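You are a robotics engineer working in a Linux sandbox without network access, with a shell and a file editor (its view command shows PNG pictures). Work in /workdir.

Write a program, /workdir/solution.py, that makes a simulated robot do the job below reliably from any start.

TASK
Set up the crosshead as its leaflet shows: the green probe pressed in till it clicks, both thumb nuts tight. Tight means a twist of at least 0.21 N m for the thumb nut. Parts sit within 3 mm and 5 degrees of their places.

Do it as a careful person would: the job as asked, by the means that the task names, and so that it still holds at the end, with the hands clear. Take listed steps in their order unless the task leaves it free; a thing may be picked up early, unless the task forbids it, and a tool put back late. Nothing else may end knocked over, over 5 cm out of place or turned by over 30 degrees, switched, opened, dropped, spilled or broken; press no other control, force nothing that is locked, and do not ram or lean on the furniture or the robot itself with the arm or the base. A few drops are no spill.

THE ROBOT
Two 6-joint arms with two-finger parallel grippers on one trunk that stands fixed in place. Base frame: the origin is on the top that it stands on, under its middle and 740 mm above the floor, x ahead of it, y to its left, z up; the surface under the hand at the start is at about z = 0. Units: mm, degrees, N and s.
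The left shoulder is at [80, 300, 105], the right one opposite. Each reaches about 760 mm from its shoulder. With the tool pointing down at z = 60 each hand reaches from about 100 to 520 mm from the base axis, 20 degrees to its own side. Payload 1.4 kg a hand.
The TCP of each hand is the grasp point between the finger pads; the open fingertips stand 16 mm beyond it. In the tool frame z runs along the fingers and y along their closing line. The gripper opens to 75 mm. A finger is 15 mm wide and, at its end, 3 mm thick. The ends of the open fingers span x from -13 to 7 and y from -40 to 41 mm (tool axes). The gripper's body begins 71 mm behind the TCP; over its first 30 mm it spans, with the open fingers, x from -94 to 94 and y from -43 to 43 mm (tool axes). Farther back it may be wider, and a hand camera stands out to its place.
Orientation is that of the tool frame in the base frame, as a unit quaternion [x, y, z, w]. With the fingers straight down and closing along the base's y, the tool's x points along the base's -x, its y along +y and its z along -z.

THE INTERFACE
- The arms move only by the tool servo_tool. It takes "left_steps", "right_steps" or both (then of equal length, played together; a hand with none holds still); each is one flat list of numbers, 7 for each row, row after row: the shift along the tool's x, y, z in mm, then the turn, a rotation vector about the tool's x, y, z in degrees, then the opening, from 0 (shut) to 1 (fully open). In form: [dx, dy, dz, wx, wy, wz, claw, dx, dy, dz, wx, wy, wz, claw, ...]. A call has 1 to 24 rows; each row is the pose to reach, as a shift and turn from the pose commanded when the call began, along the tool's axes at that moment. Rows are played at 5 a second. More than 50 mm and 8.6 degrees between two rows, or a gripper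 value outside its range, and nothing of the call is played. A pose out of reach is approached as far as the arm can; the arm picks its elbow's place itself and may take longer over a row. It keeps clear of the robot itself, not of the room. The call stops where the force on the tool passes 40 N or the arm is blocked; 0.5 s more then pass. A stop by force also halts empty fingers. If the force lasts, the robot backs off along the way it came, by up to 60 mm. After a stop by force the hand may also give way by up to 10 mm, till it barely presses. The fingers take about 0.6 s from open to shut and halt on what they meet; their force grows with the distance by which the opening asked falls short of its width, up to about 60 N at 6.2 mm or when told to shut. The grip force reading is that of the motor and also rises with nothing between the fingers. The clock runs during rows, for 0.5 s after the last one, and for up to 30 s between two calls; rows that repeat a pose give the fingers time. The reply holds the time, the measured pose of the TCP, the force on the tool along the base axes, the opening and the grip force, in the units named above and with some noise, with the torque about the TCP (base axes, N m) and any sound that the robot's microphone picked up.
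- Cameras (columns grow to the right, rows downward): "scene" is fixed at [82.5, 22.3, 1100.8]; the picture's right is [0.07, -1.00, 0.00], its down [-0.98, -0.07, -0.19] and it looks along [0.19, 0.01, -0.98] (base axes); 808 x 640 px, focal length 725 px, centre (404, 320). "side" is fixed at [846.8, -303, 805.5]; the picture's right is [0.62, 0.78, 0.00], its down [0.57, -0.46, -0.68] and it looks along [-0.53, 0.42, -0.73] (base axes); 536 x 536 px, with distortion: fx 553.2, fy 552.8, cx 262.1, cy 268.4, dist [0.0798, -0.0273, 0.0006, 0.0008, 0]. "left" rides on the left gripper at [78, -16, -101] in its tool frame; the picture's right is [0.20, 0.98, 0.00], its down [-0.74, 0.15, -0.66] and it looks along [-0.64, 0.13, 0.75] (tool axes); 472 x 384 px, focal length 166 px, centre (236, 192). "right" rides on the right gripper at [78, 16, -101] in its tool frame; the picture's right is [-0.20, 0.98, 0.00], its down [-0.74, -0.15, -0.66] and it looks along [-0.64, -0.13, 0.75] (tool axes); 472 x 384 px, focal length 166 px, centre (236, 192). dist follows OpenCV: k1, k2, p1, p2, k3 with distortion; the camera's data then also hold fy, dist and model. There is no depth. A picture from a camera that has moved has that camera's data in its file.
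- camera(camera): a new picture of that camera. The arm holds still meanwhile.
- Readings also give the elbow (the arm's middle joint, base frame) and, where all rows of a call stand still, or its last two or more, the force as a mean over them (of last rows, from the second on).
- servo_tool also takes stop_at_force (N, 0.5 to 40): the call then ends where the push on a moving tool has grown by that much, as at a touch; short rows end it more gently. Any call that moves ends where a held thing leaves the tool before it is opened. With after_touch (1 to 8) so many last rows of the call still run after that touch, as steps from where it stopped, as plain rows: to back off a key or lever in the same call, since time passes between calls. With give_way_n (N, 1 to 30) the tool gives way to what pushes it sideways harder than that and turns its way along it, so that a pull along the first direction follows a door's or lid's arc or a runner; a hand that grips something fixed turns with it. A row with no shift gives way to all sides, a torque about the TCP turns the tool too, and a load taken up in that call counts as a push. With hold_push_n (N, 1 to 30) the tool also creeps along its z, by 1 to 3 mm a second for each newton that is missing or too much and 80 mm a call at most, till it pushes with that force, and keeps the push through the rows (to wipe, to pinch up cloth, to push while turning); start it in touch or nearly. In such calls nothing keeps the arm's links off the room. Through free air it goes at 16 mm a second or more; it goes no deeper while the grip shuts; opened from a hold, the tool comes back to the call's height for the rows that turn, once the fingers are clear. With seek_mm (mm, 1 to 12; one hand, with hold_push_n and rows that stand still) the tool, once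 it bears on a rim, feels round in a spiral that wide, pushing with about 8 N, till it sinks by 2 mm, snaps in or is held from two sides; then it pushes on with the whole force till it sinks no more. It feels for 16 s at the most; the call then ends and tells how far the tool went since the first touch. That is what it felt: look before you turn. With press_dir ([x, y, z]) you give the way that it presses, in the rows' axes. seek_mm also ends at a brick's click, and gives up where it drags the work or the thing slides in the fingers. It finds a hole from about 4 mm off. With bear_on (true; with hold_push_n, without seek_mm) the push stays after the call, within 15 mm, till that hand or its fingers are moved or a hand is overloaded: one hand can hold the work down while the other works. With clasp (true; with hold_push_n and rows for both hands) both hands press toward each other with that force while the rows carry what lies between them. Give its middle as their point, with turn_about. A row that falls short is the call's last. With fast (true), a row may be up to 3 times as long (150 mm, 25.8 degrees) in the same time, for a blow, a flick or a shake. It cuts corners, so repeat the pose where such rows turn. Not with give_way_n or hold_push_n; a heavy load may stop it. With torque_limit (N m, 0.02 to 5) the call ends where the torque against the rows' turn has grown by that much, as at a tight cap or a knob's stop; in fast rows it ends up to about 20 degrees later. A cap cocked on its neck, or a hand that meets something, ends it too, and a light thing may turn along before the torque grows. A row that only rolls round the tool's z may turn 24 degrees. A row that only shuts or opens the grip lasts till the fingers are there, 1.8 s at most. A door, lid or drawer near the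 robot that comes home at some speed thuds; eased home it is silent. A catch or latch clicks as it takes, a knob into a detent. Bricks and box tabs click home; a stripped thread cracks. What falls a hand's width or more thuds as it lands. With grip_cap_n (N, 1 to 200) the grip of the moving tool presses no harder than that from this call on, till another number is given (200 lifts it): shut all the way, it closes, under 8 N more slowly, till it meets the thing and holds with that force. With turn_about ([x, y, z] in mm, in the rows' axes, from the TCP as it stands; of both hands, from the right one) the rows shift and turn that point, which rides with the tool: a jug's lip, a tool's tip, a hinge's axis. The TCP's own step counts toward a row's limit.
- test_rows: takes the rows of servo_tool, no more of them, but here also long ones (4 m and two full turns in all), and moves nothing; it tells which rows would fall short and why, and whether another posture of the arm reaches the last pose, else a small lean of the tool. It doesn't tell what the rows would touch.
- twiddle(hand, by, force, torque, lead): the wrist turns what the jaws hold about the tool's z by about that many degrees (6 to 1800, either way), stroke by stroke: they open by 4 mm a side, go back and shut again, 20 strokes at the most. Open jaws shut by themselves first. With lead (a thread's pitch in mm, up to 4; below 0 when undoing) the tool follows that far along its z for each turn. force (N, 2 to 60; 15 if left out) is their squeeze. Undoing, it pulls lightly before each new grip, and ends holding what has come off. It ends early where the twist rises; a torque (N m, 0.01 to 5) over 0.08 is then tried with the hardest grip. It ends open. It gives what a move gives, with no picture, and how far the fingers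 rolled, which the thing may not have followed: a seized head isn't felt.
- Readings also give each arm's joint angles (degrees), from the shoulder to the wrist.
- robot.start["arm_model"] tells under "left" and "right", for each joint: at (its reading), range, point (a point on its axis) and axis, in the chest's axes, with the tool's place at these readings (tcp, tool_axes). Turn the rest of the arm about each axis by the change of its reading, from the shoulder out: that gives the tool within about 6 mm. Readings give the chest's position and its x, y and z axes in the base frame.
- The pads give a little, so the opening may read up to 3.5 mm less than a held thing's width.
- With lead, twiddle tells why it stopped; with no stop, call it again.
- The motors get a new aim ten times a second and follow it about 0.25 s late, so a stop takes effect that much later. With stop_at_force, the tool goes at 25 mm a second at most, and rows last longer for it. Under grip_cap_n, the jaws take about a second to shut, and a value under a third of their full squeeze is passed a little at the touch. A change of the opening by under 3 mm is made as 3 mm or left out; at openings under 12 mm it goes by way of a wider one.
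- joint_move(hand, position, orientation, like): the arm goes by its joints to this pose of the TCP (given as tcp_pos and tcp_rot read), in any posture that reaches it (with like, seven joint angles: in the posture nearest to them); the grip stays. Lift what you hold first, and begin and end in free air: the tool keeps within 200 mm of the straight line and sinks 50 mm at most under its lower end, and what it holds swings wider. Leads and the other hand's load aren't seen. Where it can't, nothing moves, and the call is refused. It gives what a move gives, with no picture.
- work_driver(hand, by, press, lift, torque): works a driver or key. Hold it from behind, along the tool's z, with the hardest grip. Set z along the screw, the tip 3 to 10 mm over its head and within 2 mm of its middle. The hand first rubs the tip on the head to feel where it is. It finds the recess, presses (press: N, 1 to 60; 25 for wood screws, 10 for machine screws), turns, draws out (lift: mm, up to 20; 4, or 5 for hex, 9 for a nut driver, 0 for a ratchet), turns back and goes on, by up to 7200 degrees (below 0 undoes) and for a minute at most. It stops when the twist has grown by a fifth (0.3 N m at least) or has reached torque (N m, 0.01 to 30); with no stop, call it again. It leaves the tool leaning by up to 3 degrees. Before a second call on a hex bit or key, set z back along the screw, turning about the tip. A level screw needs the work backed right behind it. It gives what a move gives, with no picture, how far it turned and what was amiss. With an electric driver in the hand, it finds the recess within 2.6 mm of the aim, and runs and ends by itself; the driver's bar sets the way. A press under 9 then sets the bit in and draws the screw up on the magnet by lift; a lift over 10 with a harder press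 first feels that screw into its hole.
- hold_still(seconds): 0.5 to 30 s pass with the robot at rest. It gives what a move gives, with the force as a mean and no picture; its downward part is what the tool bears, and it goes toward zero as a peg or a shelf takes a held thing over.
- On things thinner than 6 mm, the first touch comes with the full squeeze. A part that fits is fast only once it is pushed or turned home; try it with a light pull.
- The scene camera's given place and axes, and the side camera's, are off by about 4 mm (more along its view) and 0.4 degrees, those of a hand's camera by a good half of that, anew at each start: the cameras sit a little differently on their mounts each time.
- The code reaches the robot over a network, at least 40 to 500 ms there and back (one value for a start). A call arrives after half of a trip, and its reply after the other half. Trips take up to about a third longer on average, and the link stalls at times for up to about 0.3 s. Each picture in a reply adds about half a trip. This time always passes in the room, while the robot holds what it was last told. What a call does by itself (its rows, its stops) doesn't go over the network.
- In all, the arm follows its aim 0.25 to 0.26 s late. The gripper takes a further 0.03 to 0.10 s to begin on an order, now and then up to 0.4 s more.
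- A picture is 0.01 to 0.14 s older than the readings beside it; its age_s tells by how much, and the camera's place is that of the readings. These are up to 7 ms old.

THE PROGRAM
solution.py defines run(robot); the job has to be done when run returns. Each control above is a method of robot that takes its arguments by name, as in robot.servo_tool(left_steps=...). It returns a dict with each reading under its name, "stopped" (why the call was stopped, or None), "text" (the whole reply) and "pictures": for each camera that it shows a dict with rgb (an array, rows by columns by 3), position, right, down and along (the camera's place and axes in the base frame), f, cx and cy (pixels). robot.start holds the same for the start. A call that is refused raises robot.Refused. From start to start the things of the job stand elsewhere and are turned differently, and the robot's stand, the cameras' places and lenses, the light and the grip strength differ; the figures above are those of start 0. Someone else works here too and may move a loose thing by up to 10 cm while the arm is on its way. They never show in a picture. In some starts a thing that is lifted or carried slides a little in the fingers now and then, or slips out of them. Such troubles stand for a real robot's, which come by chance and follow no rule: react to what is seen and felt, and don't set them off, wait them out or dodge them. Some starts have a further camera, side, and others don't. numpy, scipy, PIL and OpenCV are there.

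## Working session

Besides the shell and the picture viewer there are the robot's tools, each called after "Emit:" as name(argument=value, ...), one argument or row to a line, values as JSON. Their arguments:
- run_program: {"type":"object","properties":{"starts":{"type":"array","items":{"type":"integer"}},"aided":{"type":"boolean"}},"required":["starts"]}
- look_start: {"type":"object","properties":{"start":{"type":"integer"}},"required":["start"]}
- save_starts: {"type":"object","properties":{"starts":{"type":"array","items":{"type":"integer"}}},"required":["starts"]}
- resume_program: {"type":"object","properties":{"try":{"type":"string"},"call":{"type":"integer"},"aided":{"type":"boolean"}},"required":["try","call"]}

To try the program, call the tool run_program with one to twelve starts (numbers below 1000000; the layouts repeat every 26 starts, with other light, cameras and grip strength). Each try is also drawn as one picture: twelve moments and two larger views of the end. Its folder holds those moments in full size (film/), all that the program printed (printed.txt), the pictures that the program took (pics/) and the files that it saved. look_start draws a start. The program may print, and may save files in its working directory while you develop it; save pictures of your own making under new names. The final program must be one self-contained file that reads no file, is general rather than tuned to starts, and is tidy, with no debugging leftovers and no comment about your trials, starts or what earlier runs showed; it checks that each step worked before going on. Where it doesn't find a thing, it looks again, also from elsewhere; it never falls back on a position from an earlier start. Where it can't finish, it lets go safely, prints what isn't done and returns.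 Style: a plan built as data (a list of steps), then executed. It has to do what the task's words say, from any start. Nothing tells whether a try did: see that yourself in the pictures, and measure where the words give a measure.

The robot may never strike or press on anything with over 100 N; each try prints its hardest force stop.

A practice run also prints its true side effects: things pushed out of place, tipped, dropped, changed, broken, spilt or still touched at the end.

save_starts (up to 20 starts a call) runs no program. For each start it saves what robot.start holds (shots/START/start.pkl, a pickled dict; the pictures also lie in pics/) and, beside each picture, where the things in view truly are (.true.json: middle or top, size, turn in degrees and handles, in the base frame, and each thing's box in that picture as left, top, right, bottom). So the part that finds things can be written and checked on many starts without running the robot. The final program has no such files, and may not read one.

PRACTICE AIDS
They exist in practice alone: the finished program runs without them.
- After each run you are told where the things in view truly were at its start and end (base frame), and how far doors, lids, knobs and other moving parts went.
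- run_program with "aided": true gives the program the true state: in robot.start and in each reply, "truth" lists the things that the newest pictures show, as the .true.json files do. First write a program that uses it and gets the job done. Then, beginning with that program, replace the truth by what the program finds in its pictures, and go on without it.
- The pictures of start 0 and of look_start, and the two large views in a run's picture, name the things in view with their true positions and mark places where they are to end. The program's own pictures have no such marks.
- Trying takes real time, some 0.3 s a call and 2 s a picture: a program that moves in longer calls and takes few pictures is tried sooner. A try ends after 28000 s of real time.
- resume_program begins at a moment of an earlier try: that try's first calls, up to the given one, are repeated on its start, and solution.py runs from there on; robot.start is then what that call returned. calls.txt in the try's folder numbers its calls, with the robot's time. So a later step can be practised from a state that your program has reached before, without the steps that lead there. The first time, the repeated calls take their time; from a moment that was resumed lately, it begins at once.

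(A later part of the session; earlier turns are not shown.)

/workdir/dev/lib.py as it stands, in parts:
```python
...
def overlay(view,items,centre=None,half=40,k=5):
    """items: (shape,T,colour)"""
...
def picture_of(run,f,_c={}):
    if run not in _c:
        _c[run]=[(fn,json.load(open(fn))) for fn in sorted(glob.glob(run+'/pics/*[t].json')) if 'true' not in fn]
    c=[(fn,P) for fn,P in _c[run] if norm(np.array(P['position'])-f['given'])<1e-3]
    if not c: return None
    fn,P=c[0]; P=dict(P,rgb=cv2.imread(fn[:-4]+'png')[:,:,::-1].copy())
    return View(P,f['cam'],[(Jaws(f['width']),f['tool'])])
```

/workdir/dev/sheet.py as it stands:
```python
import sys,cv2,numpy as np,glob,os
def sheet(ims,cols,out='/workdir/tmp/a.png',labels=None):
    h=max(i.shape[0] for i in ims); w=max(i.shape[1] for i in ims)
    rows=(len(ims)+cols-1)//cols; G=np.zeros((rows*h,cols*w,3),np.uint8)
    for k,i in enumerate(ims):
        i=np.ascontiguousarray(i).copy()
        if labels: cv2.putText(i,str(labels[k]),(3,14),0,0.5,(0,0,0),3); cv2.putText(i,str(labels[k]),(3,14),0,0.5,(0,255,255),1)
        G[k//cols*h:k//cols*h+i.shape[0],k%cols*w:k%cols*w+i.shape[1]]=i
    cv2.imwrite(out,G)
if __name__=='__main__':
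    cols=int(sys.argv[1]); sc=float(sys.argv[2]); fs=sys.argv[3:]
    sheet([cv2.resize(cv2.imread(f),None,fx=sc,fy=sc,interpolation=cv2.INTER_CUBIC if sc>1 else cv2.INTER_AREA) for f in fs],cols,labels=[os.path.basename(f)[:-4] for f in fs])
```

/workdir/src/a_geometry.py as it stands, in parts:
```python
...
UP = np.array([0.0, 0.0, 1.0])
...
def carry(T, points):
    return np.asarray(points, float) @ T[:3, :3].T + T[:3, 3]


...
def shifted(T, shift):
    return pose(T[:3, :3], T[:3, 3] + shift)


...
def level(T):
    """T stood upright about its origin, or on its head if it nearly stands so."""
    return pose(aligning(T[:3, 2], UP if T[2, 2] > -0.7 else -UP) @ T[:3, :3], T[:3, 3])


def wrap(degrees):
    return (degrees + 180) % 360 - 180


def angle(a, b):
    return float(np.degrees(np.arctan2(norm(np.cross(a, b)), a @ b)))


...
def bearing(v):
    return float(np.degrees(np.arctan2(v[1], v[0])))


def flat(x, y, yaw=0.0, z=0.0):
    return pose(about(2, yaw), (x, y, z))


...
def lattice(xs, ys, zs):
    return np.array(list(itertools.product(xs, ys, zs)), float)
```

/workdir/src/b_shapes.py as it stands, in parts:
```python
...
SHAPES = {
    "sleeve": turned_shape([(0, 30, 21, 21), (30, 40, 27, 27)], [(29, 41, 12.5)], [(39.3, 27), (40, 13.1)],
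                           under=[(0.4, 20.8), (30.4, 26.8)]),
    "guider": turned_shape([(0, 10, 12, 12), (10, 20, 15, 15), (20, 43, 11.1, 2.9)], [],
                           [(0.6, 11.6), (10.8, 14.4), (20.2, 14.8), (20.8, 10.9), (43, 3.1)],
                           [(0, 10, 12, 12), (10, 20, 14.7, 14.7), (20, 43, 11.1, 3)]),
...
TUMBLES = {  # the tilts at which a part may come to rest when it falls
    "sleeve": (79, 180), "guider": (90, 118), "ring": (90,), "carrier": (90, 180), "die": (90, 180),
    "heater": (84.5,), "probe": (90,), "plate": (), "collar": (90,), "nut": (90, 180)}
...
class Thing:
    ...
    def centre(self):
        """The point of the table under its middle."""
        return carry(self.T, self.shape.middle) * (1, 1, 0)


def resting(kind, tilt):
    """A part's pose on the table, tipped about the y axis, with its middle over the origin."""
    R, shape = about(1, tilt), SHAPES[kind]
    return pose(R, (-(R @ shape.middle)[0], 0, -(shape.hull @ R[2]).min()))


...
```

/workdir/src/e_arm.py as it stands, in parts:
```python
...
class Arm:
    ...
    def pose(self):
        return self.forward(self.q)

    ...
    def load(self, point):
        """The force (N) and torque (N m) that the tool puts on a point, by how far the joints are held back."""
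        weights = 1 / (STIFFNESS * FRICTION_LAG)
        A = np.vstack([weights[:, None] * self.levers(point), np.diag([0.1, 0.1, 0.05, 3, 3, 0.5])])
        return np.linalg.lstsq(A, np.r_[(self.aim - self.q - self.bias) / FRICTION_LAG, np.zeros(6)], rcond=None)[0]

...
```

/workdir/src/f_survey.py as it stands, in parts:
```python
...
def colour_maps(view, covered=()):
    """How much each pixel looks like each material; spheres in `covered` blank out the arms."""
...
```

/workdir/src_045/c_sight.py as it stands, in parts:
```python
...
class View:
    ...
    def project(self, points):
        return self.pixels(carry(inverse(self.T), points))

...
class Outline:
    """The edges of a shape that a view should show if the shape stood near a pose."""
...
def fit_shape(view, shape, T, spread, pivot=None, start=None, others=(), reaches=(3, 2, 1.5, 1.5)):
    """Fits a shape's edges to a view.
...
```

```bash
cd /workdir; cat dev/e8.py; echo ------; cat dev/e7.py; echo ------; cat dev/hooks.py; echo -----; cat dev/lib.py; echo ----; cat dev/t60.py; echo ----; cat dev/build.py; cat dev/ed.py; ls runs | tail -8
```

```text
def _lay(job,thing,tilt,lo,hi,spare=12):
    global grips
    orig=grips; kind=thing.kind
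    def g(kind,fine,seating,flat_out):
        t=np.arange(lo,hi+1,2.5); return grasp(kind,np.zeros(3),t,0),np.abs(t-lo)/2
    grips=g
    try: hold=job.best_hold([thing],None,False)
    finally: grips=orig
    if not hold: dbg('NOHOLD',kind,tilt); return False
    job.take(hold); arm=hold.arm; rise=45
    places=job.free_places(thing); places=places[norm(places-arm.chain.base,axis=1)<600][:40]
    rests=[resting(kind,tilt-d)@flat(0,0,y) for y in (0,180) for d in range(0,spare+1,4)]
    rests=(pose(about(2,np.arange(0,360,20.0)))[:,None]@rests).reshape(-1,4,4)
    stands=pose(p=places[:,None])@rests
    costs=rate(arm,stands@inverse(arm.grip),GRIPS[kind][0]+8,rise,job.others(thing))
    costs+=np.abs(np.degrees(np.arccos(stands[...,2,2]))-tilt)*2
    if np.isinf(costs.min()): dbg('NOPLACE',kind,tilt); job.set_down(arm); return False
    o=stands[costs<costs.min()+3]; T=o[np.random.default_rng(1).integers(len(o))]
    job.travel(arm,raised(T,rise)@inverse(arm.grip))
    arm.settle(raised(T,10)@inverse(arm.grip),arm.grip[:3,3])
    arm.line(raised(T,-2)@inverse(arm.grip),2,free=False)
    arm.bear(carry(arm.pose,TIP*UP)*(1,1,0),1.5)
    thing.T=flat(*carry(T,thing.shape.middle)[:2],bearing(T[:,2]))@resting(kind,tilt); job.let_go(arm,kind,rise); dbg('LAID',kind,tilt,T[:3,3]); return True
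def devrun(robot):
    job=Job(robot)
    for k in range(5): job.perform(PLAN[k])
    odd=int(abs(job.block.place[1])>150)
    todo=[('guider',118),('sleeve',79),('die',90),('carrier',90),('nut',90),('ring',90),('collar',90)] if odd else [('die',180),('sleeve',180),('carrier',180),('nut',180),('guider',90)]
    for kind,tilt in todo:
        try:
            thing=min(job.loose(kind),key=lambda t:min(abs(norm(t.place-a.chain.base)-400) for a in job.arms))
            if _lay(job,thing,TUMBLES[kind][0],-35,-20) and tilt>90: _lay(job,thing,tilt,*((-120,-100) if tilt==180 else (-80,-60)),24 if tilt==180 else 4)
        except Trouble as e:
            dbg('TROUBLE',e); job.free_hands()
    job.handled=set(SHAPES); _dump(job,'laid')
    for v in job.overviews(): pass
    for t in [t for t in job.things if not t.fixed and lying(t.T)]:
        arm=min(job.arms,key=lambda a:abs(norm(t.place-a.chain.base)-400)); job.clear_way(arm)
        q=job.viewpoints(arm,t.centre,(130,170))
        for k in np.random.default_rng(2).permutation(len(q))[:3]:
            try: job.move(arm,q[k],75); v=arm.look(); dbg_fit('view '+t.kind,v,t.shape,job.locate(arm,v,t,14),[])
            except Trouble as e: dbg('TROUBLE',e)
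    job.clear_way(); _dump(job,'end')
------
def devrun(robot):
    job=_load(robot,'/workdir/runs/037_start112/state_6.pkl'); job.handled={'guider'}
    for a in job.arms:
        a.read(robot.start); a.eye=np.array([78,16*(1 if a.side=='right' else -1),-101.])
    a=job.arms[0]; a.aim=a.q+a.bias; a.guessing=True; a.opening=0
    job.free_hands(); job.find_parts('guider')
    for k in (6,7): dbg('RESULT',job.perform(PLAN[k]))
    job.clear_way()
------
import time as _t, pickle as _pk, traceback as _tb
np.set_printoptions(precision=2,suppress=True,linewidth=220)
_LOG=open('log.txt','w',buffering=1); _N=[0,0,0.]; _T0=_t.time(); _FITS=[]
def _f(a):
    if isinstance(a,(float,np.floating)): return '%.2f'%a
    if isinstance(a,list): return '['+' '.join(_f(x) for x in a)+']'
    return str(a)
def dbg(*a): _LOG.write('%d t%.0f '%(_N[0],_N[2])+' '.join(_f(x) for x in a)+'\n')
def dbg_fit(tag,view,shape,fit,others):
    _N[1]+=1; dbg('#%d'%_N[1],tag,'agree %.2f n %d'%(fit.agreement,fit.count))
    c=view.project(carry(fit.T,shape.middle+(UP*0 if shape is not BLOCK else UP*0))); d=norm(view.T[:3,3]-carry(fit.T,shape.middle)); half=float(np.clip(1.3*shape.reach*view.focal[0]/d,28,130)); k=160/half
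    M=np.array([[k,0,k*(half-c[0])],[0,k,k*(half-c[1])]],float)
    im=cv2.warpAffine((255*(np.clip(view.rgb,0,255)/255)**.8).astype(np.uint8)[:,:,::-1].copy(),M,(320,320),flags=cv2.INTER_CUBIC)
    o=Outline(view,shape,fit.T,others)
    if len(o.points):
        for p in o.at(fit.T)[0]@M[:,:2].T+M[:,2]: cv2.circle(im,tuple(np.round(p*4).astype(int)),4,(0,0,255),-1,cv2.LINE_AA,2)
    cv2.putText(im,'%s %.2f'%(tag,fit.agreement),(3,314),0,.5,(0,255,255),1); cv2.imwrite('f%03d.jpg'%_N[1],im,[cv2.IMWRITE_JPEG_QUALITY,92])
    _FITS.append(dict(truth=_TR.get('now'),given=view.given,i=_N[1],call=_N[0],tag=tag,cam=view.T.copy(),T=fit.T.copy(),tool=view.hiders[0][1] if view.hiders else None,width=2*view.hiders[0][0].half if view.hiders else None,agree=fit.agreement))
_TR={}
_KEYS={'stopped','text','pictures','truth'}
class _Robot:
    def __init__(s,r): s._r=r; s.start=r.start; s.Refused=r.Refused
    def __getattr__(s,n):
        f=getattr(s._r,n)
        def g(**k):
            r=f(**k); _N[0]+=1; _N[2]=r.get('clock',_N[2])
            if r.get('stopped'): dbg('STOPPED',r['stopped'])
            for key in r:
                if key not in _KEYS and key not in s.start and not any(w in key for w in ('mean force','joints allow','taken','stopped in','stops so far')) and n!='test_rows': dbg('KEY',n,key,str(r[key])[:200])
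            if 'truth' in r and r.get('pictures'):
                _TR['now']=r['truth']
                for t in r['truth']:
                    old=[o for o in _TR.setdefault(t['name'],[]) if norm(np.subtract(o[:3],t['centre']))<2.5 and abs(o[3]-t['tilt'])<3]
                    if not old:
                        _TR[t['name']].append([*t['centre'],t['tilt']])
                        if _N[0]>3: dbg('TRUTH',t['name'],np.array(t['centre']),t['tilt'])
            return r
        return g
import sys as _sys, types as _ty
def _named(robot): return dict(SHAPES,BLOCK=BLOCK,RACK=RACK,POST=POST,LEAFLET=LEAFLET,ARM_BASE=ARM_BASE,robot=robot)
def _mod(): m=_ty.ModuleType(__name__); m.__dict__.update(globals()); _sys.modules[__name__]=m
def _dump(job,name):
    _mod(); ids={id(v):k for k,v in _named(job.robot).items()}
    ids.update({id(a.reply):'reply' for a in job.arms})
    if job.table: ids[id(job.table)]='table'
    class P(_pk.Pickler):
        def persistent_id(s,o): return ids.get(id(o))
    P(open('state_%s.pkl'%name,'wb')).dump((job,_N[0])); dbg('STATE',name,'call',_N[0])
def _load(robot,path):
    _mod(); d=_named(robot); d['reply']=robot.start; d['table']=None
    class U(_pk.Unpickler):
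        def persistent_load(s,k): return d[k]
    job,_N[0]=U(open(path,'rb')).load(); return job
_perform=Job.perform
def _perf(job,step):
    _dump(job,[i for i,x in enumerate(PLAN) if x is step][0]); return _perform(job,step)
Job.perform=_perf
_run=run
def run(robot):
    try: globals().get('devrun',_run)(_Robot(robot))
    except Exception: dbg(_tb.format_exc()); print(_tb.format_exc()[-400:])
    finally: _pk.dump(_FITS,open('fits.pkl','wb')); dbg('END real %.0f'%(_t.time()-_T0))
_vinit=View.__init__
def _vi(s,p,*a): _vinit(s,p,*a); s.given=np.array(p['position'])
View.__init__=_vi
_cal=Arm.calibrate
def _c(arm,*a): _cal(arm,*a); arm.sightings[-1].lag=arm.aim-arm.q; arm.sightings[-1].held=arm.held and arm.held.kind
Arm.calibrate=_c
-----
import glob as _g, sys as _s
_s.path.insert(0,'/workdir/dev')
for _f in sorted(_g.glob('/workdir/src/*.py')): exec(compile(open(_f).read(),_f,'exec'))
def dbg(*a): pass
def dbg_fit(*a): pass
import pickle, json, os, glob, time
from sheet import sheet
from x1 import truth, start, loadlog, loadpics
np.set_printoptions(precision=2,suppress=True,linewidth=200)
def overlay(view,items,centre=None,half=40,k=5):
    """items: (shape,T,colour)"""
    c=view.project(carry(items[0][1],UP*items[0][0].height/2)) if centre is None else centre
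    M=np.array([[k,0,k*(half-c[0])],[0,k,k*(half-c[1])]],float)
    im=cv2.warpAffine((255*(np.clip(view.rgb,0,255)/255)**.75).astype(np.uint8)[:,:,::-1].copy(),M,(int(2*half*k),int(2*half*k)),flags=cv2.INTER_CUBIC)
    for sh,T,col in items:
        o=Outline(view,sh,T,[(a,b) for a,b,_ in items if b is not T])
        if len(o.points):
            for p in o.at(T)[0]@M[:,:2].T+M[:,2]: cv2.circle(im,tuple(np.round(p*4).astype(int)),5,col,-1,cv2.LINE_AA,2)
    return im
def loadstate(run,k,s=None):
    import re
    s=int(re.search(r'start(\d+)',run).group(1)) if s is None else s
    import types
    class R: pass
    try: R.start=start(s)
    except Exception: R.start=None
    R.Refused=Exception
    R.test_rows=staticmethod(lambda **k:{'text':''})
    d=dict(SHAPES,BLOCK=BLOCK,RACK=RACK,POST=POST,LEAFLET=LEAFLET,ARM_BASE=ARM_BASE,robot=R,reply=R.start,table=None)
    G=globals()
    class U(pickle.Unpickler):
        def persistent_load(s,k): return d[k]
        def find_class(s,m,n): return G[n] if n in G and n in('Job','Arm','Thing','Chain','Sighting','Seat','Shape','Hold','Step') else super().find_class(m,n)
    return U(open(f'/workdir/runs/{run}/state_{k}.pkl','rb')).load()[0]
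def picture_of(run,f,_c={}):
    if run not in _c:
        _c[run]=[(fn,json.load(open(fn))) for fn in sorted(glob.glob(run+'/pics/*[t].json')) if 'true' not in fn]
    c=[(fn,P) for fn,P in _c[run] if norm(np.array(P['position'])-f['given'])<1e-3]
    if not c: return None
    fn,P=c[0]; P=dict(P,rgb=cv2.imread(fn[:-4]+'png')[:,:,::-1].copy())
    return View(P,f['cam'],[(Jaws(f['width']),f['tool'])])
----
from lib import *
for run,k0 in (('047_start1',196),('047_start4',195)):
    job=loadstate(run,'laid'); job.handled=set(SHAPES); job.things=[t for t in job.things if t.fixed]
    fs=sorted(f for f in glob.glob(f'/workdir/runs/{run}/pics/*_s[ci]*.png') if int(os.path.basename(f)[:3])>k0)
    for f,post in list(zip([f for f in fs if 'scene' in f],FOLDED))[:2]:
        P=json.load(open(f[:-3]+'json')); P['rgb']=cv2.imread(f)[:,:,::-1].copy()
        for a in job.arms: a.q=post
        view,maps=job.overview(P); t0=time.time()
        c=job.candidates(view,maps,list(SHAPES)); print(f,time.time()-t0)
        for kind in SHAPES:
            L=sorted([t for t in c if t.kind==kind],key=lambda t:-t.trust)[:5]
            print('  ',kind,'; '.join('%.2f (%d,%d) t%d y%d'%(t.trust,*t.centre[:2],angle(t.T[:3,2],UP),bearing(t.T[:,2])) for t in L))
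----
"""build.py [final | extra.py]"""
import glob,sys,re
src='\n\n\n'.join(open(f).read().strip('\n') for f in sorted(glob.glob('/workdir/src/*.py')))+'\n'
a=sys.argv[1] if len(sys.argv)>1 else ''
if a=='final': src=re.sub(r'(?m)^ *dbg(_fit)?\(.*\n','',src)
else: src="import os; os.environ['OMP_NUM_THREADS']=os.environ['OPENBLAS_NUM_THREADS']='1'\n"+src+'\n\n'+open('/workdir/dev/hooks.py').read()+(open(a).read() if a else '')
open('/workdir/solution.py','w').write(src); compile(src,'s','exec'); print(len(src.splitlines()),'lines')
class Ed:
    def __init__(s,n):
        import glob; s.p=glob.glob('/workdir/src/%s*.py'%n)[0]; s.s=open(s.p).read()
    def rep(s,a,b):
        assert s.s.count(a)==1,(s.s.count(a),a); s.s=s.s.replace(a,b); return s
    def cut(s,a,b,new=''):
        """replace from a up to (not including) b"""
        i=s.s.index(a); j=s.s.index(b,i+1) if b else len(s.s); old=s.s[i:j]; s.s=s.s[:i]+new+s.s[j:]; return old
    def save(s): open(s.p,'w').write(s.s)
045_start174
045_start177
045_start180
045_start200
046_start1
046_start4
047_start1
047_start4
```

```bash
cd /workdir; ls runs/047_start4 | head -30; ls runs/047_start4/pics | tail -30; tail -5 runs/047_start4/calls.txt; grep -n "" runs/047_start4/calls.txt | sed -n 190,200p | cut -c1-200; cat runs/047_start4/printed.txt | tail -30 | cut -c1-200
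```

```text
calls.txt
f001.jpg
f002.jpg
f003.jpg
f004.jpg
f005.jpg
f006.jpg
f007.jpg
f008.jpg
f009.jpg
f010.jpg
f011.jpg
f012.jpg
f013.jpg
f014.jpg
f015.jpg
f016.jpg
f017.jpg
f018.jpg
f019.jpg
f020.jpg
f021.jpg
f022.jpg
f023.jpg
f024.jpg
f025.jpg
f026.jpg
f027.jpg
f028.jpg
f029.jpg
245_left.json
245_left.png
247_left.json
247_left.png
249_left.json
249_left.png
255_right.json
255_right.png
257_right.json
257_right.png
259_right.json
259_right.png
262_right.json
262_right.png
265_right.json
265_right.png
267_right.json
267_right.png
269_right.json
269_right.png
271_right.json
271_right.png
273_right.json
273_right.png
279_left.json
279_left.png
281_left.json
281_left.png
283_left.json
283_left.png
242 453.2 s camera
243 458.3 s servo_tool
244 458.6 s camera
245 464.4 s servo_tool
246 465.9 s servo_tool
190:190 340.0 s servo_tool
191:191 341.1 s servo_tool
192:192 342.6 s servo_tool
193:193 343.9 s servo_tool
194:194 345.0 s servo_tool
195:195 346.3 s servo_tool
196:196 351.8 s servo_tool
197:197 352.7 s servo_tool
198:198 357.8 s servo_tool
199:199 358.0 s camera
200:200 361.1 s servo_tool
```

```bash
cd /workdir; grep -E "LAID|STATE|view |TRUTH|NO" runs/047_start4/log.txt | cut -c1-150; echo; grep -E "LAID|STATE|view |TRUTH|NO" runs/047_start1/log.txt | cut -c1-150; wc -l runs/047_start1/calls.txt; ls runs/047_start4/pics | grep -E "scene|side" | tr '\n' ' '
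```

```text
0 t0 STATE 0 call 0
2 t12 STATE 1 call 2
3 t12 STATE 2 call 3
4 t12 STATE 3 call 4
9 t31 TRUTH crosshead leaflet [ 675. -166.  133.] 0
17 t45 STATE 4 call 17
34 t80 TRUTH tooling clipboard [650. 305.   6.] 0
43 t90 TRUTH brass guider [466. 116.  60.] 0
51 t106 LAID guider 90 [240.01  22.72  13.46]
53 t109 TRUTH brass guider [210.  21.  15.] 90
63 t121 TRUTH brass guider [210.  22.  57.] 89
69 t132 LAID guider 118 [238.98  30.    22.75]
74 t148 TRUTH brass guider [214.  25.  13.] 118
80 t154 TRUTH flow sleeve [ 170. -158.   31.] 3
91 t177 LAID sleeve 79 [ 313.41 -499.33   20.78]
93 t181 TRUTH flow sleeve [ 315. -479.   25.] 79
101 t192 TRUTH nosed die [136. -53.  38.] 1
109 t206 LAID die 90 [442.1   -4.4   15.84]
114 t221 TRUTH nosed die [425.  -2.  16.] 90
122 t230 TRUTH die carrier [249. 131.  34.] 1
131 t246 LAID carrier 90 [378.34  53.    26.04]
136 t261 TRUTH die carrier [364.  63.  26.] 90
146 t271 TRUTH thumb nut [ 482. -208.   26.] 0
146 t271 NOPLACE nut 90
148 t277 TRUTH thumb nut [188. -92.  27.] 2
157 t291 TRUTH thumb nut [190. -94.   7.] 0
167 t302 TRUTH melt ring [463. -91.  25.] 0
175 t317 LAID ring 90 [317.35 212.68  26.41]
177 t322 TRUTH melt ring [293. 218.  27.] 90
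186 t331 TRUTH thrust collar [363. -50.  23.] 0
186 t331 NOPLACE collar 90
189 t339 TRUTH thrust collar [280. -33.  24.] 2
195 t346 STATE laid call 195
199 t358 TRUTH thrust collar [278. -34.   5.] 0
209 t382 #37 view carrier agree 0.86 n 119
211 t386 #39 view carrier agree 0.92 n 102
213 t388 #41 view carrier agree 0.84 n 112
218 t401 #43 view guider agree 0.81 n 135
220 t405 #45 view guider agree 0.87 n 141
222 t408 #47 view guider agree 0.86 n 133
225 t415 #49 view sleeve agree 0.84 n 89
227 t420 TRUTH copper paste tin [ 710. -595.   30.] 0
227 t420 #51 view sleeve agree 1.00 n 24
229 t422 #53 view sleeve agree 0.90 n 24
231 t427 #55 view die agree 0.77 n 75
233 t429 #57 view die agree 0.81 n 76
235 t432 #59 view die agree 0.88 n 85
240 t448 #61 view ring agree 0.88 n 160
242 t453 #63 view ring agree 0.50 n 120
244 t458 #65 view ring agree 0.33 n 139
246 t466 STATE end call 246

0 t0 STATE 0 call 0
2 t11 STATE 1 call 2
3 t11 STATE 2 call 3
4 t11 STATE 3 call 4
7 t27 TRUTH crosshead leaflet [675. 164. 133.] 0
17 t50 STATE 4 call 17
35 t91 TRUTH tooling clipboard [650. 605.   6.] 0
44 t102 TRUTH nosed die [451. 418.  37.] 1
53 t125 LAID die 90 [123.56 -11.15  15.84]
56 t128 TRUTH nosed die [136.  -3.  15.] 90
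69 t151 TRUTH flow sleeve [487.  93.  26.] 2
79 t170 LAID sleeve 79 [389.63 420.    20.78]
79 t170 NOHOLD sleeve 180
81 t175 TRUTH flow sleeve [372. 416.  25.] 79
90 t187 TRUTH die carrier [400. 274.  32.] 1
100 t209 LAID carrier 90 [161.87  19.4   25.37]
102 t212 TRUTH die carrier [166.  33.  27.] 90
110 t225 TRUTH die carrier [167.  28.  75.] 90
110 t225 NOPLACE carrier 180
113 t231 TRUTH die carrier [248. 326.  80.] 91
125 t249 TRUTH die carrier [250. 330.  26.] 90
131 t257 TRUTH thumb nut [149. 104.  27.] 0
139 t276 LAID nut 90 [226.43  -2.34  13.84]
144 t292 TRUTH thumb nut [222.   1.  14.] 90
152 t303 TRUTH thumb nut [221.  -1.  46.] 90
161 t322 LAID nut 180 [250.34 -28.1   17.59]
171 t339 TRUTH thumb nut [253. -34.   7.] 180
177 t348 TRUTH brass guider [171. 221.  63.] 1
187 t370 TRUTH brass guider [160.  57.  66.] 1
196 t384 STATE laid call 196
200 t399 TRUTH brass guider [163.  56.  22.] 0
210 t426 #41 view carrier agree 0.96 n 51
212 t430 #43 view carrier agree 0.82 n 76
214 t435 #45 view carrier agree 0.63 n 117
216 t441 #47 view sleeve agree 0.68 n 77
218 t445 #49 view sleeve agree 0.63 n 89
220 t447 #51 view sleeve agree 0.57 n 89
222 t453 #53 view nut agree 0.90 n 30
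224 t456 #55 view nut agree 0.90 n 30
226 t461 #57 view nut agree 0.66 n 38
228 t469 STATE end call 228
228 runs/047_start1/calls.txt
000_scene.json 000_scene.png 000_side.json 000_side.png 005_scene.json 005_scene.png 006_scene.json 006_scene.png 235_scene.json 235_scene.png 238_scene.json 238_scene.png 239_side.json 239_side.png 242_scene.json 242_scene.png 
```

```bash
cd /workdir/dev; cat > t61.py <<'EOF'
from lib import *
import sys
def silhouette(view,shape,T):
    mask=np.zeros(view.rgb.shape[:2],np.uint8)
    for piece in shape.pieces:
        cv2.fillConvexPoly(mask,cv2.convexHull(view.project(carry(T,piece)).round().astype(np.int32)),1)
    return mask
def identify(view,maps,thing,hiders):
    found=[]
    offsets=lattice(range(-24,25,2),range(-24,25,2),[0])
    for tilt in (0,*TUMBLES[thing.kind]):
        tries=[]
        for yaw in range(0,360,10) if tilt%180 else (0,):
            T=flat(*thing.centre[:2],yaw)@resting(thing.kind,tilt)
            outline,poses=Outline(view,thing.shape,T,hiders),pose(p=offsets)@T
            if len(outline.points)>=12:
                scores=outline.scores(poses,1.5); tries.append((scores.max(),poses[scores.argmax()]))
        fits=[]
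        for s,T in sorted(tries,key=lambda t:-t[0])[:8]:
            f=fit_shape(view,thing.shape,T,np.array([5,5,5,1,1,6]),level(T),others=hiders)
            m=silhouette(view,thing.shape,f.T); band=cv2.dilate(m,np.ones((9,9)))-cv2.dilate(m,np.ones((3,3)))
            fits.append((f.agreement,f.count,1-maps['table'][m>0].mean(),maps['ground'][band>0].mean(),tilt,bearing(f.T[:,2]),f))
        if fits: found.append(max(fits,key=lambda f:f[0]+f[2]+f[3]))
    return found
ims=[]
for run in sys.argv[1:]:
    F=pickle.load(open(f'/workdir/runs/{run}/fits.pkl','rb'))
    for f in F:
        kind=f['tag'].split()[-1]
        if not (f['tag'].startswith('view') or f['tag'].startswith('locate') and f['call']<190 and f['T'][2,2]>0.9) or kind=='block' or kind=='plate': continue
        v=picture_of('/workdir/runs/'+run,f)
        if v is None: continue
        th=Thing(kind,SHAPES[kind],shifted(f['T'],(8,-9,0))); t0=time.time()
        r=identify(v,colour_maps(v),th,[])
        b=max(r,key=lambda f:f[0]+f[2]+f[3]) if r else None
        print(f['i'],f['tag'],'true t%d y%d a%.2f'%(angle(f['T'][:3,2],UP),bearing(f['T'][:,2]),f['agree']),'|',' | '.join(('*' if x is b else '')+'a%.2f n%d in%.2f out%.2f t%d y%d'%x[:6] for x in r),'%.1fs'%(time.time()-t0))
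        if b and f['tag'].startswith('view'): ims.append(overlay(v,[(SHAPES[kind],b[-1].T,(0,0,255))],half=50,k=2))
n=len(ims); ims+=[0*ims[0]]*(-n%6)
cv2.imwrite('/workdir/tmp/a.png',np.vstack([np.hstack(ims[i:i+6]) for i in range(0,len(ims),6)]))
EOF
python t61.py 047_start4 047_start1
```

```text
13 locate guider true t0 y-124 a0.80 | *a0.58 n136 in0.93 out0.89 t0 y131 | a0.40 n143 in0.78 out0.93 t90 y-13 | a0.38 n132 in0.91 out0.96 t118 y-11 2.1s
14 locate guider true t0 y-43 a1.00 | *a1.00 n102 in1.00 out0.93 t0 y-44 | a0.41 n132 in0.80 out0.92 t90 y-70 | a0.33 n140 in0.85 out0.96 t118 y-111 2.0s
19 locate sleeve true t0 y29 a0.97 | *a0.97 n89 in1.00 out0.66 t0 y29 | a0.36 n89 in0.92 out0.48 t79 y67 | a0.23 n43 in1.00 out0.31 t180 y-79 0.7s
21 locate die true t0 y-61 a0.99 | *a0.99 n85 in0.97 out0.93 t0 y-73 | a0.55 n89 in0.96 out0.90 t90 y-80 | a0.87 n47 in0.98 out0.95 t180 y111 0.6s
22 locate die true t0 y1 a1.00 | a1.00 n85 in1.00 out0.87 t0 y0 | a0.47 n87 in0.97 out0.84 t90 y80 | *a1.00 n36 in1.00 out0.91 t180 y-106 0.7s
24 locate carrier true t0 y163 a0.88 | *a0.91 n100 in0.85 out0.98 t0 y91 | a0.39 n71 in0.75 out0.69 t90 y-160 | a0.66 n92 in0.87 out0.99 t180 y-137 0.9s
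25 locate carrier true t0 y-134 a0.83 | a0.81 n96 in0.85 out0.86 t0 y-137 | a0.33 n128 in0.72 out0.77 t90 y-38 | *a0.75 n72 in0.86 out0.94 t180 y97 0.9s
27 locate nut true t0 y66 a0.88 | *a0.85 n59 in1.00 out0.71 t0 y69 | a0.64 n79 in0.98 out0.57 t90 y80 | a0.60 n78 in1.00 out0.75 t180 y57 0.7s
30 locate ring true t0 y-137 a0.87 | *a0.87 n156 in0.96 out0.37 t0 y125 | a0.33 n103 in0.84 out0.51 t90 y-98 1.0s
32 locate collar true t0 y-99 a0.97 | *a0.97 n64 in0.96 out1.00 t0 y-97 | a0.44 n74 in0.93 out0.83 t90 y-90 0.6s
33 locate collar true t0 y108 a0.86 | *a0.86 n64 in1.00 out0.91 t0 y109 | a0.22 n74 in0.11 out0.94 t90 y-81 0.6s
37 view carrier true t89 y140 a0.86 | a0.20 n111 in0.63 out0.92 t0 y67 | *a0.85 n116 in0.73 out1.00 t90 y140 | a0.24 n108 in0.73 out0.91 t180 y-164 0.9s
39 view carrier true t89 y140 a0.92 | a0.43 n117 in0.64 out0.77 t0 y152 | *a0.91 n108 in0.71 out0.99 t90 y143 | a0.36 n91 in0.63 out0.83 t180 y126 0.9s
41 view carrier true t89 y140 a0.84 | a0.32 n116 in0.54 out0.73 t0 y110 | *a0.84 n114 in0.68 out0.94 t90 y141 | a0.37 n96 in0.60 out0.72 t180 y51 0.9s
43 view guider true t118 y178 a0.81 | a0.41 n147 in0.87 out0.87 t0 y-37 | *a0.59 n151 in0.91 out1.00 t90 y-164 | a0.49 n123 in0.91 out0.88 t118 y44 2.1s
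45 view guider true t118 y177 a0.87 | a0.47 n144 in0.94 out0.88 t0 y158 | a0.60 n140 in0.79 out0.90 t90 y86 | *a0.85 n140 in0.93 out1.00 t118 y176 2.1s
47 view guider true t117 y177 a0.86 | a0.36 n148 in0.72 out0.86 t0 y167 | *a0.60 n149 in0.85 out1.00 t90 y-148 | a0.51 n114 in0.85 out0.85 t118 y109 2.0s
49 view sleeve true t79 y100 a0.84 | a0.22 n89 in0.56 out0.90 t0 y-83 | *a0.87 n89 in0.56 out1.00 t79 y100 | a0.36 n66 in0.57 out0.94 t180 y-92 0.6s
51 view sleeve true t79 y101 a1.00 | a0.28 n89 in0.72 out0.95 t0 y113 | *a0.90 n53 in0.88 out0.96 t79 y101 | a0.27 n62 in0.74 out0.88 t180 y140 0.6s
53 view sleeve true t79 y100 a0.90 | a0.45 n89 in0.49 out0.87 t0 y5 | *a0.82 n53 in0.81 out0.99 t79 y102 | a0.31 n64 in0.52 out0.89 t180 y115 0.6s
55 view die true t89 y159 a0.77 | *a0.54 n85 in0.67 out1.00 t0 y61 | a0.51 n63 in0.66 out1.00 t90 y30 | a0.43 n50 in0.57 out0.98 t180 y-39 0.6s
57 view die true t89 y159 a0.81 | a0.57 n81 in0.65 out0.99 t0 y45 | *a0.73 n64 in0.68 out1.00 t90 y-19 | a0.34 n53 in0.63 out1.00 t180 y22 0.5s
59 view die true t89 y159 a0.88 | a0.46 n76 in0.13 out0.85 t0 y-168 | *a0.85 n49 in0.52 out1.00 t90 y-20 | a0.56 n61 in0.53 out1.00 t180 y-9 0.6s
61 view ring true t89 y-159 a0.88 | a0.35 n151 in0.79 out0.47 t0 y-130 | *a0.87 n160 in0.85 out0.91 t90 y-159 1.0s
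63 view ring true t90 y-160 a0.50 | a0.21 n161 in0.59 out0.89 t0 y-28 | *a0.77 n138 in0.99 out0.96 t90 y20 0.9s
65 view ring true t89 y-163 a0.33 | a0.23 n161 in0.68 out0.82 t0 y-94 | *a0.87 n141 in1.00 out0.98 t90 y22 1.0s
13 locate die true t0 y-57 a0.89 | *a0.89 n85 in0.98 out0.95 t0 y142 | a0.39 n88 in0.95 out0.93 t90 y108 | a0.57 n47 in0.93 out0.96 t180 y4 0.6s
14 locate die true t0 y84 a0.98 | a0.96 n85 in1.00 out0.71 t0 y94 | a0.37 n75 in0.98 out0.72 t90 y50 | *a1.00 n32 in1.00 out0.86 t180 y175 0.6s
18 locate sleeve true t0 y-13 a0.95 | *a0.95 n85 in1.00 out0.84 t0 y-5 | a0.29 n94 in0.97 out0.72 t79 y142 | a0.53 n56 in1.00 out0.61 t180 y-156 0.7s
19 locate sleeve true t0 y-170 a0.85 | *a0.84 n89 in1.00 out0.58 t0 y-81 | a0.29 n89 in0.92 out0.46 t79 y111 | a0.14 n44 in1.00 out0.33 t180 y-166 0.7s
21 locate carrier true t0 y152 a0.76 | a0.77 n102 in0.86 out0.98 t0 y161 | a0.28 n75 in0.79 out0.70 t90 y-158 | *a0.86 n96 in0.86 out0.99 t180 y-133 0.7s
22 locate carrier true t0 y-24 a0.81 | a0.64 n96 in0.86 out0.95 t0 y-148 | a0.33 n136 in0.62 out0.71 t90 y-11 | *a0.76 n81 in0.87 out0.95 t180 y147 0.8s
30 locate nut true t0 y-142 a0.98 | *a0.98 n59 in1.00 out0.84 t0 y-163 | a0.60 n78 in0.96 out0.65 t90 y-122 | a0.61 n76 in1.00 out0.85 t180 y-67 0.6s
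37 locate guider true t0 y36 a0.98 | *a0.98 n102 in1.00 out0.77 t0 y43 | a0.32 n133 in0.81 out0.76 t90 y-73 | a0.38 n138 in0.93 out0.92 t118 y139 2.0s
41 view carrier true t90 y59 a0.96 | a0.14 n102 in0.52 out0.98 t0 y51 | *a0.86 n71 in0.70 out1.00 t90 y59 | a0.16 n103 in0.47 out0.89 t180 y-117 0.8s
43 view carrier true t90 y59 a0.82 | a0.16 n110 in0.61 out0.86 t0 y84 | *a0.67 n96 in0.67 out1.00 t90 y62 | a0.19 n106 in0.77 out0.88 t180 y-124 1.0s
45 view carrier true t90 y60 a0.63 | a0.20 n112 in0.57 out0.97 t0 y171 | *a0.68 n100 in0.60 out1.00 t90 y-119 | a0.23 n106 in0.59 out0.88 t180 y82 0.8s
47 view sleeve true t79 y-179 a0.68 | a0.28 n89 in0.55 out0.98 t0 y53 | *a0.60 n102 in0.64 out1.00 t79 y-178 | a0.20 n63 in0.47 out0.88 t180 y-22 0.7s
49 view sleeve true t79 y-177 a0.63 | a0.26 n89 in0.50 out0.84 t0 y19 | *a0.61 n89 in0.50 out1.00 t79 y-179 | a0.34 n63 in0.55 out0.96 t180 y93 0.7s
51 view sleeve true t78 y179 a0.57 | a0.25 n89 in0.60 out0.94 t0 y-13 | a0.34 n89 in0.60 out0.89 t79 y92 | *a0.26 n62 in0.67 out0.95 t180 y25 0.6s
53 view nut true t179 y3 a0.90 | *a0.80 n59 in0.94 out0.97 t0 y-41 | a0.37 n76 in0.94 out0.96 t90 y-30 | a0.63 n79 in0.98 out0.97 t180 y-33 0.6s
55 view nut true t179 y-73 a0.90 | *a0.83 n64 in0.89 out0.98 t0 y-58 | a0.77 n60 in0.80 out1.00 t90 y155 | a0.68 n78 in0.95 out0.98 t180 y-44 0.6s
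57 view nut true t179 y-67 a0.66 | *a0.86 n57 in0.95 out1.00 t0 y-97 | a0.40 n76 in0.97 out0.88 t90 y-82 | a0.67 n85 in0.98 out1.00 t180 y-106 0.6s
```

View /workdir/tmp/a.png

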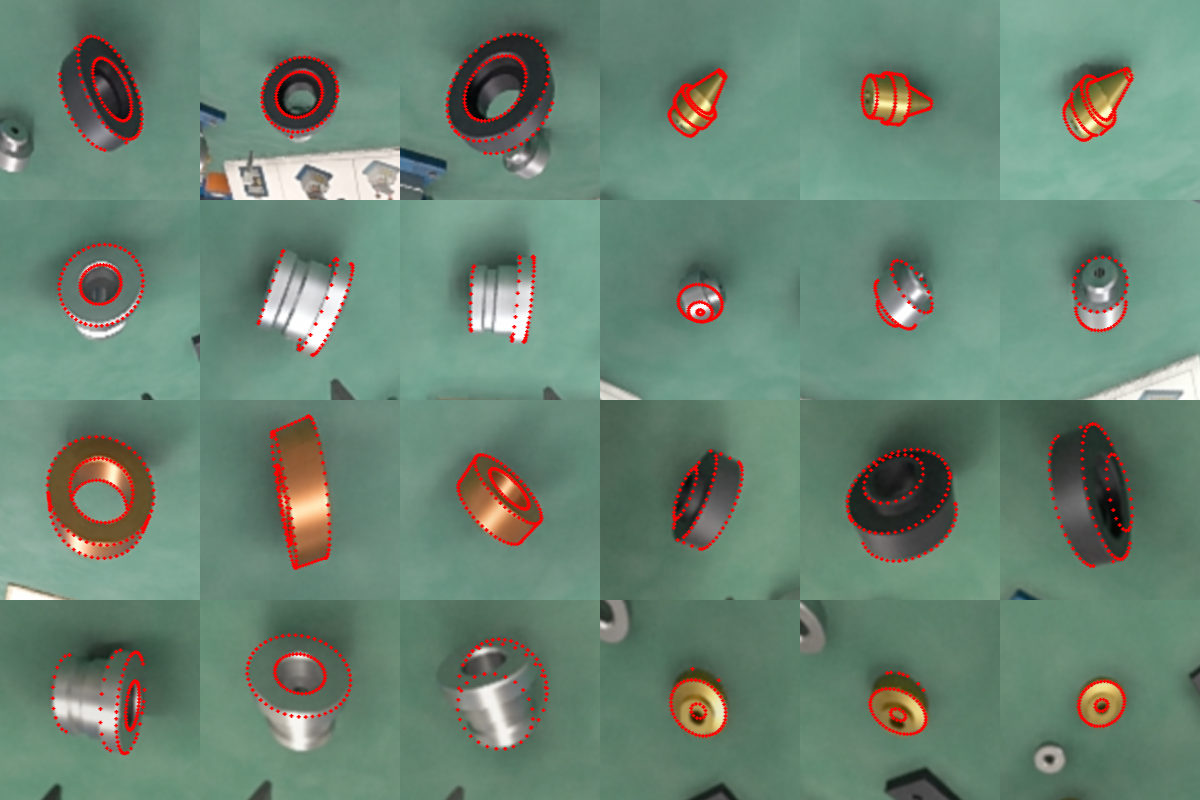

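```bash
cd /workdir/dev; cat > t62.py <<'EOF'
from lib import *
import sys
def identify(view,maps,thing,hiders,mode):
    found=[]
    offsets=lattice(range(-24,25,2),range(-24,25,2),[0])
    for tilt in (0,*[t for t in TUMBLES[thing.kind] if t<180]):
        tries=[]
        for yaw in range(0,360,10) if tilt else (0,):
            T=flat(*thing.centre[:2],yaw)@resting(thing.kind,tilt)
            outline,poses=Outline(view,thing.shape,T,hiders),pose(p=offsets)@T
            if len(outline.points)>=12:
                scores=outline.scores(poses,1.5)
                tries.append((scores.max(),poses[scores.argmax()]))
        fits=[]
        for s,T in sorted(tries,key=lambda t:-t[0])[:mode]:
            f=fit_shape(view,thing.shape,T,np.array([5,5,5,1,1,6]),level(T),others=hiders)
            f=fit_shape(view,thing.shape,f.T,np.array([5,5,5,1,1,6]),level(f.T),others=hiders,reaches=(2,1.5))
            fits.append((f.agreement,f.count,tilt,bearing(f.T[:,2]),s,f))
        if fits: found+=sorted(fits,key=lambda f:-f[0])[:1]
        if tilt and thing.kind in('die','carrier') and fits:
            b=found[-1]; o=[f for f in fits if abs(wrap(f[3]-b[3]))>90]
            if o: found.append(max(o,key=lambda f:f[0]))
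    return found
for run in sys.argv[1:]:
    F=pickle.load(open(f'/workdir/runs/{run}/fits.pkl','rb'))
    for f in F:
        kind=f['tag'].split()[-1]
        if not f['tag'].startswith('view') or kind=='nut': continue
        v=picture_of('/workdir/runs/'+run,f)
        th=Thing(kind,SHAPES[kind],shifted(f['T'],(8,-9,0)))
        for mode in (36,):
            t0=time.time(); r=identify(v,colour_maps(v),th,[],mode)
            b=max(r,key=lambda f:f[0]) if r else None
            print(f['i'],f['tag'],'true t%d y%d a%.2f'%(angle(f['T'][:3,2],UP),bearing(f['T'][:,2]),f['agree']),'|',' | '.join(('*' if x is b else '')+'a%.2f n%d t%d y%d s%.2f'%x[:5] for x in r),'%.1fs'%(time.time()-t0))
EOF
python t62.py 047_start4 047_start1
```

```text
37 view carrier true t89 y140 a0.86 | a0.20 n112 t0 y-16 s0.36 | *a0.85 n118 t90 y140 s0.50 | a0.73 n98 t90 y-40 s0.57 1.2s
39 view carrier true t89 y140 a0.92 | a0.44 n117 t0 y150 s0.50 | *a0.91 n99 t90 y142 s0.71 | a0.83 n103 t90 y-39 s0.80 1.3s
41 view carrier true t89 y140 a0.84 | a0.32 n116 t0 y114 s0.48 | *a0.84 n110 t90 y140 s0.60 | a0.76 n107 t90 y-41 s0.60 1.3s
43 view guider true t118 y178 a0.81 | a0.42 n147 t0 y73 s0.68 | a0.60 n154 t90 y-164 s0.58 | *a0.81 n133 t118 y178 s0.56 3.1s
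45 view guider true t118 y177 a0.87 | a0.46 n144 t0 y157 s0.74 | a0.58 n154 t90 y-169 s0.48 | *a0.88 n141 t118 y176 s0.65 3.0s
47 view guider true t117 y177 a0.86 | a0.36 n149 t0 y56 s0.52 | a0.61 n152 t90 y-148 s0.63 | *a0.86 n132 t118 y176 s0.53 3.0s
49 view sleeve true t79 y100 a0.84 | a0.26 n89 t0 y-91 s0.41 | *a0.86 n89 t79 y100 s0.57 0.9s
51 view sleeve true t79 y101 a1.00 | a0.29 n89 t0 y122 s0.48 | *a0.90 n53 t79 y101 s0.62 1.0s
53 view sleeve true t79 y100 a0.90 | a0.48 n89 t0 y8 s0.45 | *a0.78 n50 t79 y101 s0.60 0.8s
55 view die true t89 y159 a0.77 | a0.55 n85 t0 y69 s0.77 | *a0.78 n88 t90 y159 s0.35 | a0.65 n64 t90 y-19 s0.41 0.7s
57 view die true t89 y159 a0.81 | a0.55 n81 t0 y35 s0.66 | *a0.74 n64 t90 y-19 s0.56 | a0.60 n75 t90 y164 s0.39 0.7s
59 view die true t89 y159 a0.88 | a0.43 n76 t0 y-164 s0.52 | *a0.87 n49 t90 y-20 s0.74 | a0.61 n88 t90 y-112 s0.47 0.8s
61 view ring true t89 y-159 a0.88 | a0.35 n151 t0 y-140 s0.68 | *a0.88 n160 t90 y-159 s0.87 1.3s
63 view ring true t90 y-160 a0.50 | a0.21 n161 t0 y-17 s0.43 | *a0.75 n139 t90 y20 s0.86 1.0s
65 view ring true t89 y-163 a0.33 | a0.23 n160 t0 y-142 s0.43 | *a0.85 n140 t90 y21 s0.71 1.1s
41 view carrier true t90 y59 a0.96 | a0.13 n102 t0 y44 s0.33 | *a0.86 n74 t90 y59 s0.68 | a0.66 n124 t90 y-120 s0.42 1.0s
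43 view carrier true t90 y59 a0.82 | a0.16 n110 t0 y95 s0.35 | *a0.68 n100 t90 y61 s0.58 | a0.59 n111 t90 y-120 s0.44 1.0s
45 view carrier true t90 y60 a0.63 | a0.22 n112 t0 y-176 s0.29 | *a0.63 n116 t90 y60 s0.59 | a0.58 n83 t90 y-120 s0.40 1.0s
47 view sleeve true t79 y-179 a0.68 | a0.27 n89 t0 y57 s0.50 | *a0.62 n104 t79 y-178 s0.46 0.9s
49 view sleeve true t79 y-177 a0.63 | a0.30 n89 t0 y23 s0.41 | *a0.62 n89 t79 y-179 s0.47 0.8s
51 view sleeve true t78 y179 a0.57 | a0.25 n89 t0 y-19 s0.43 | *a0.56 n89 t79 y-178 s0.38 0.8s
```

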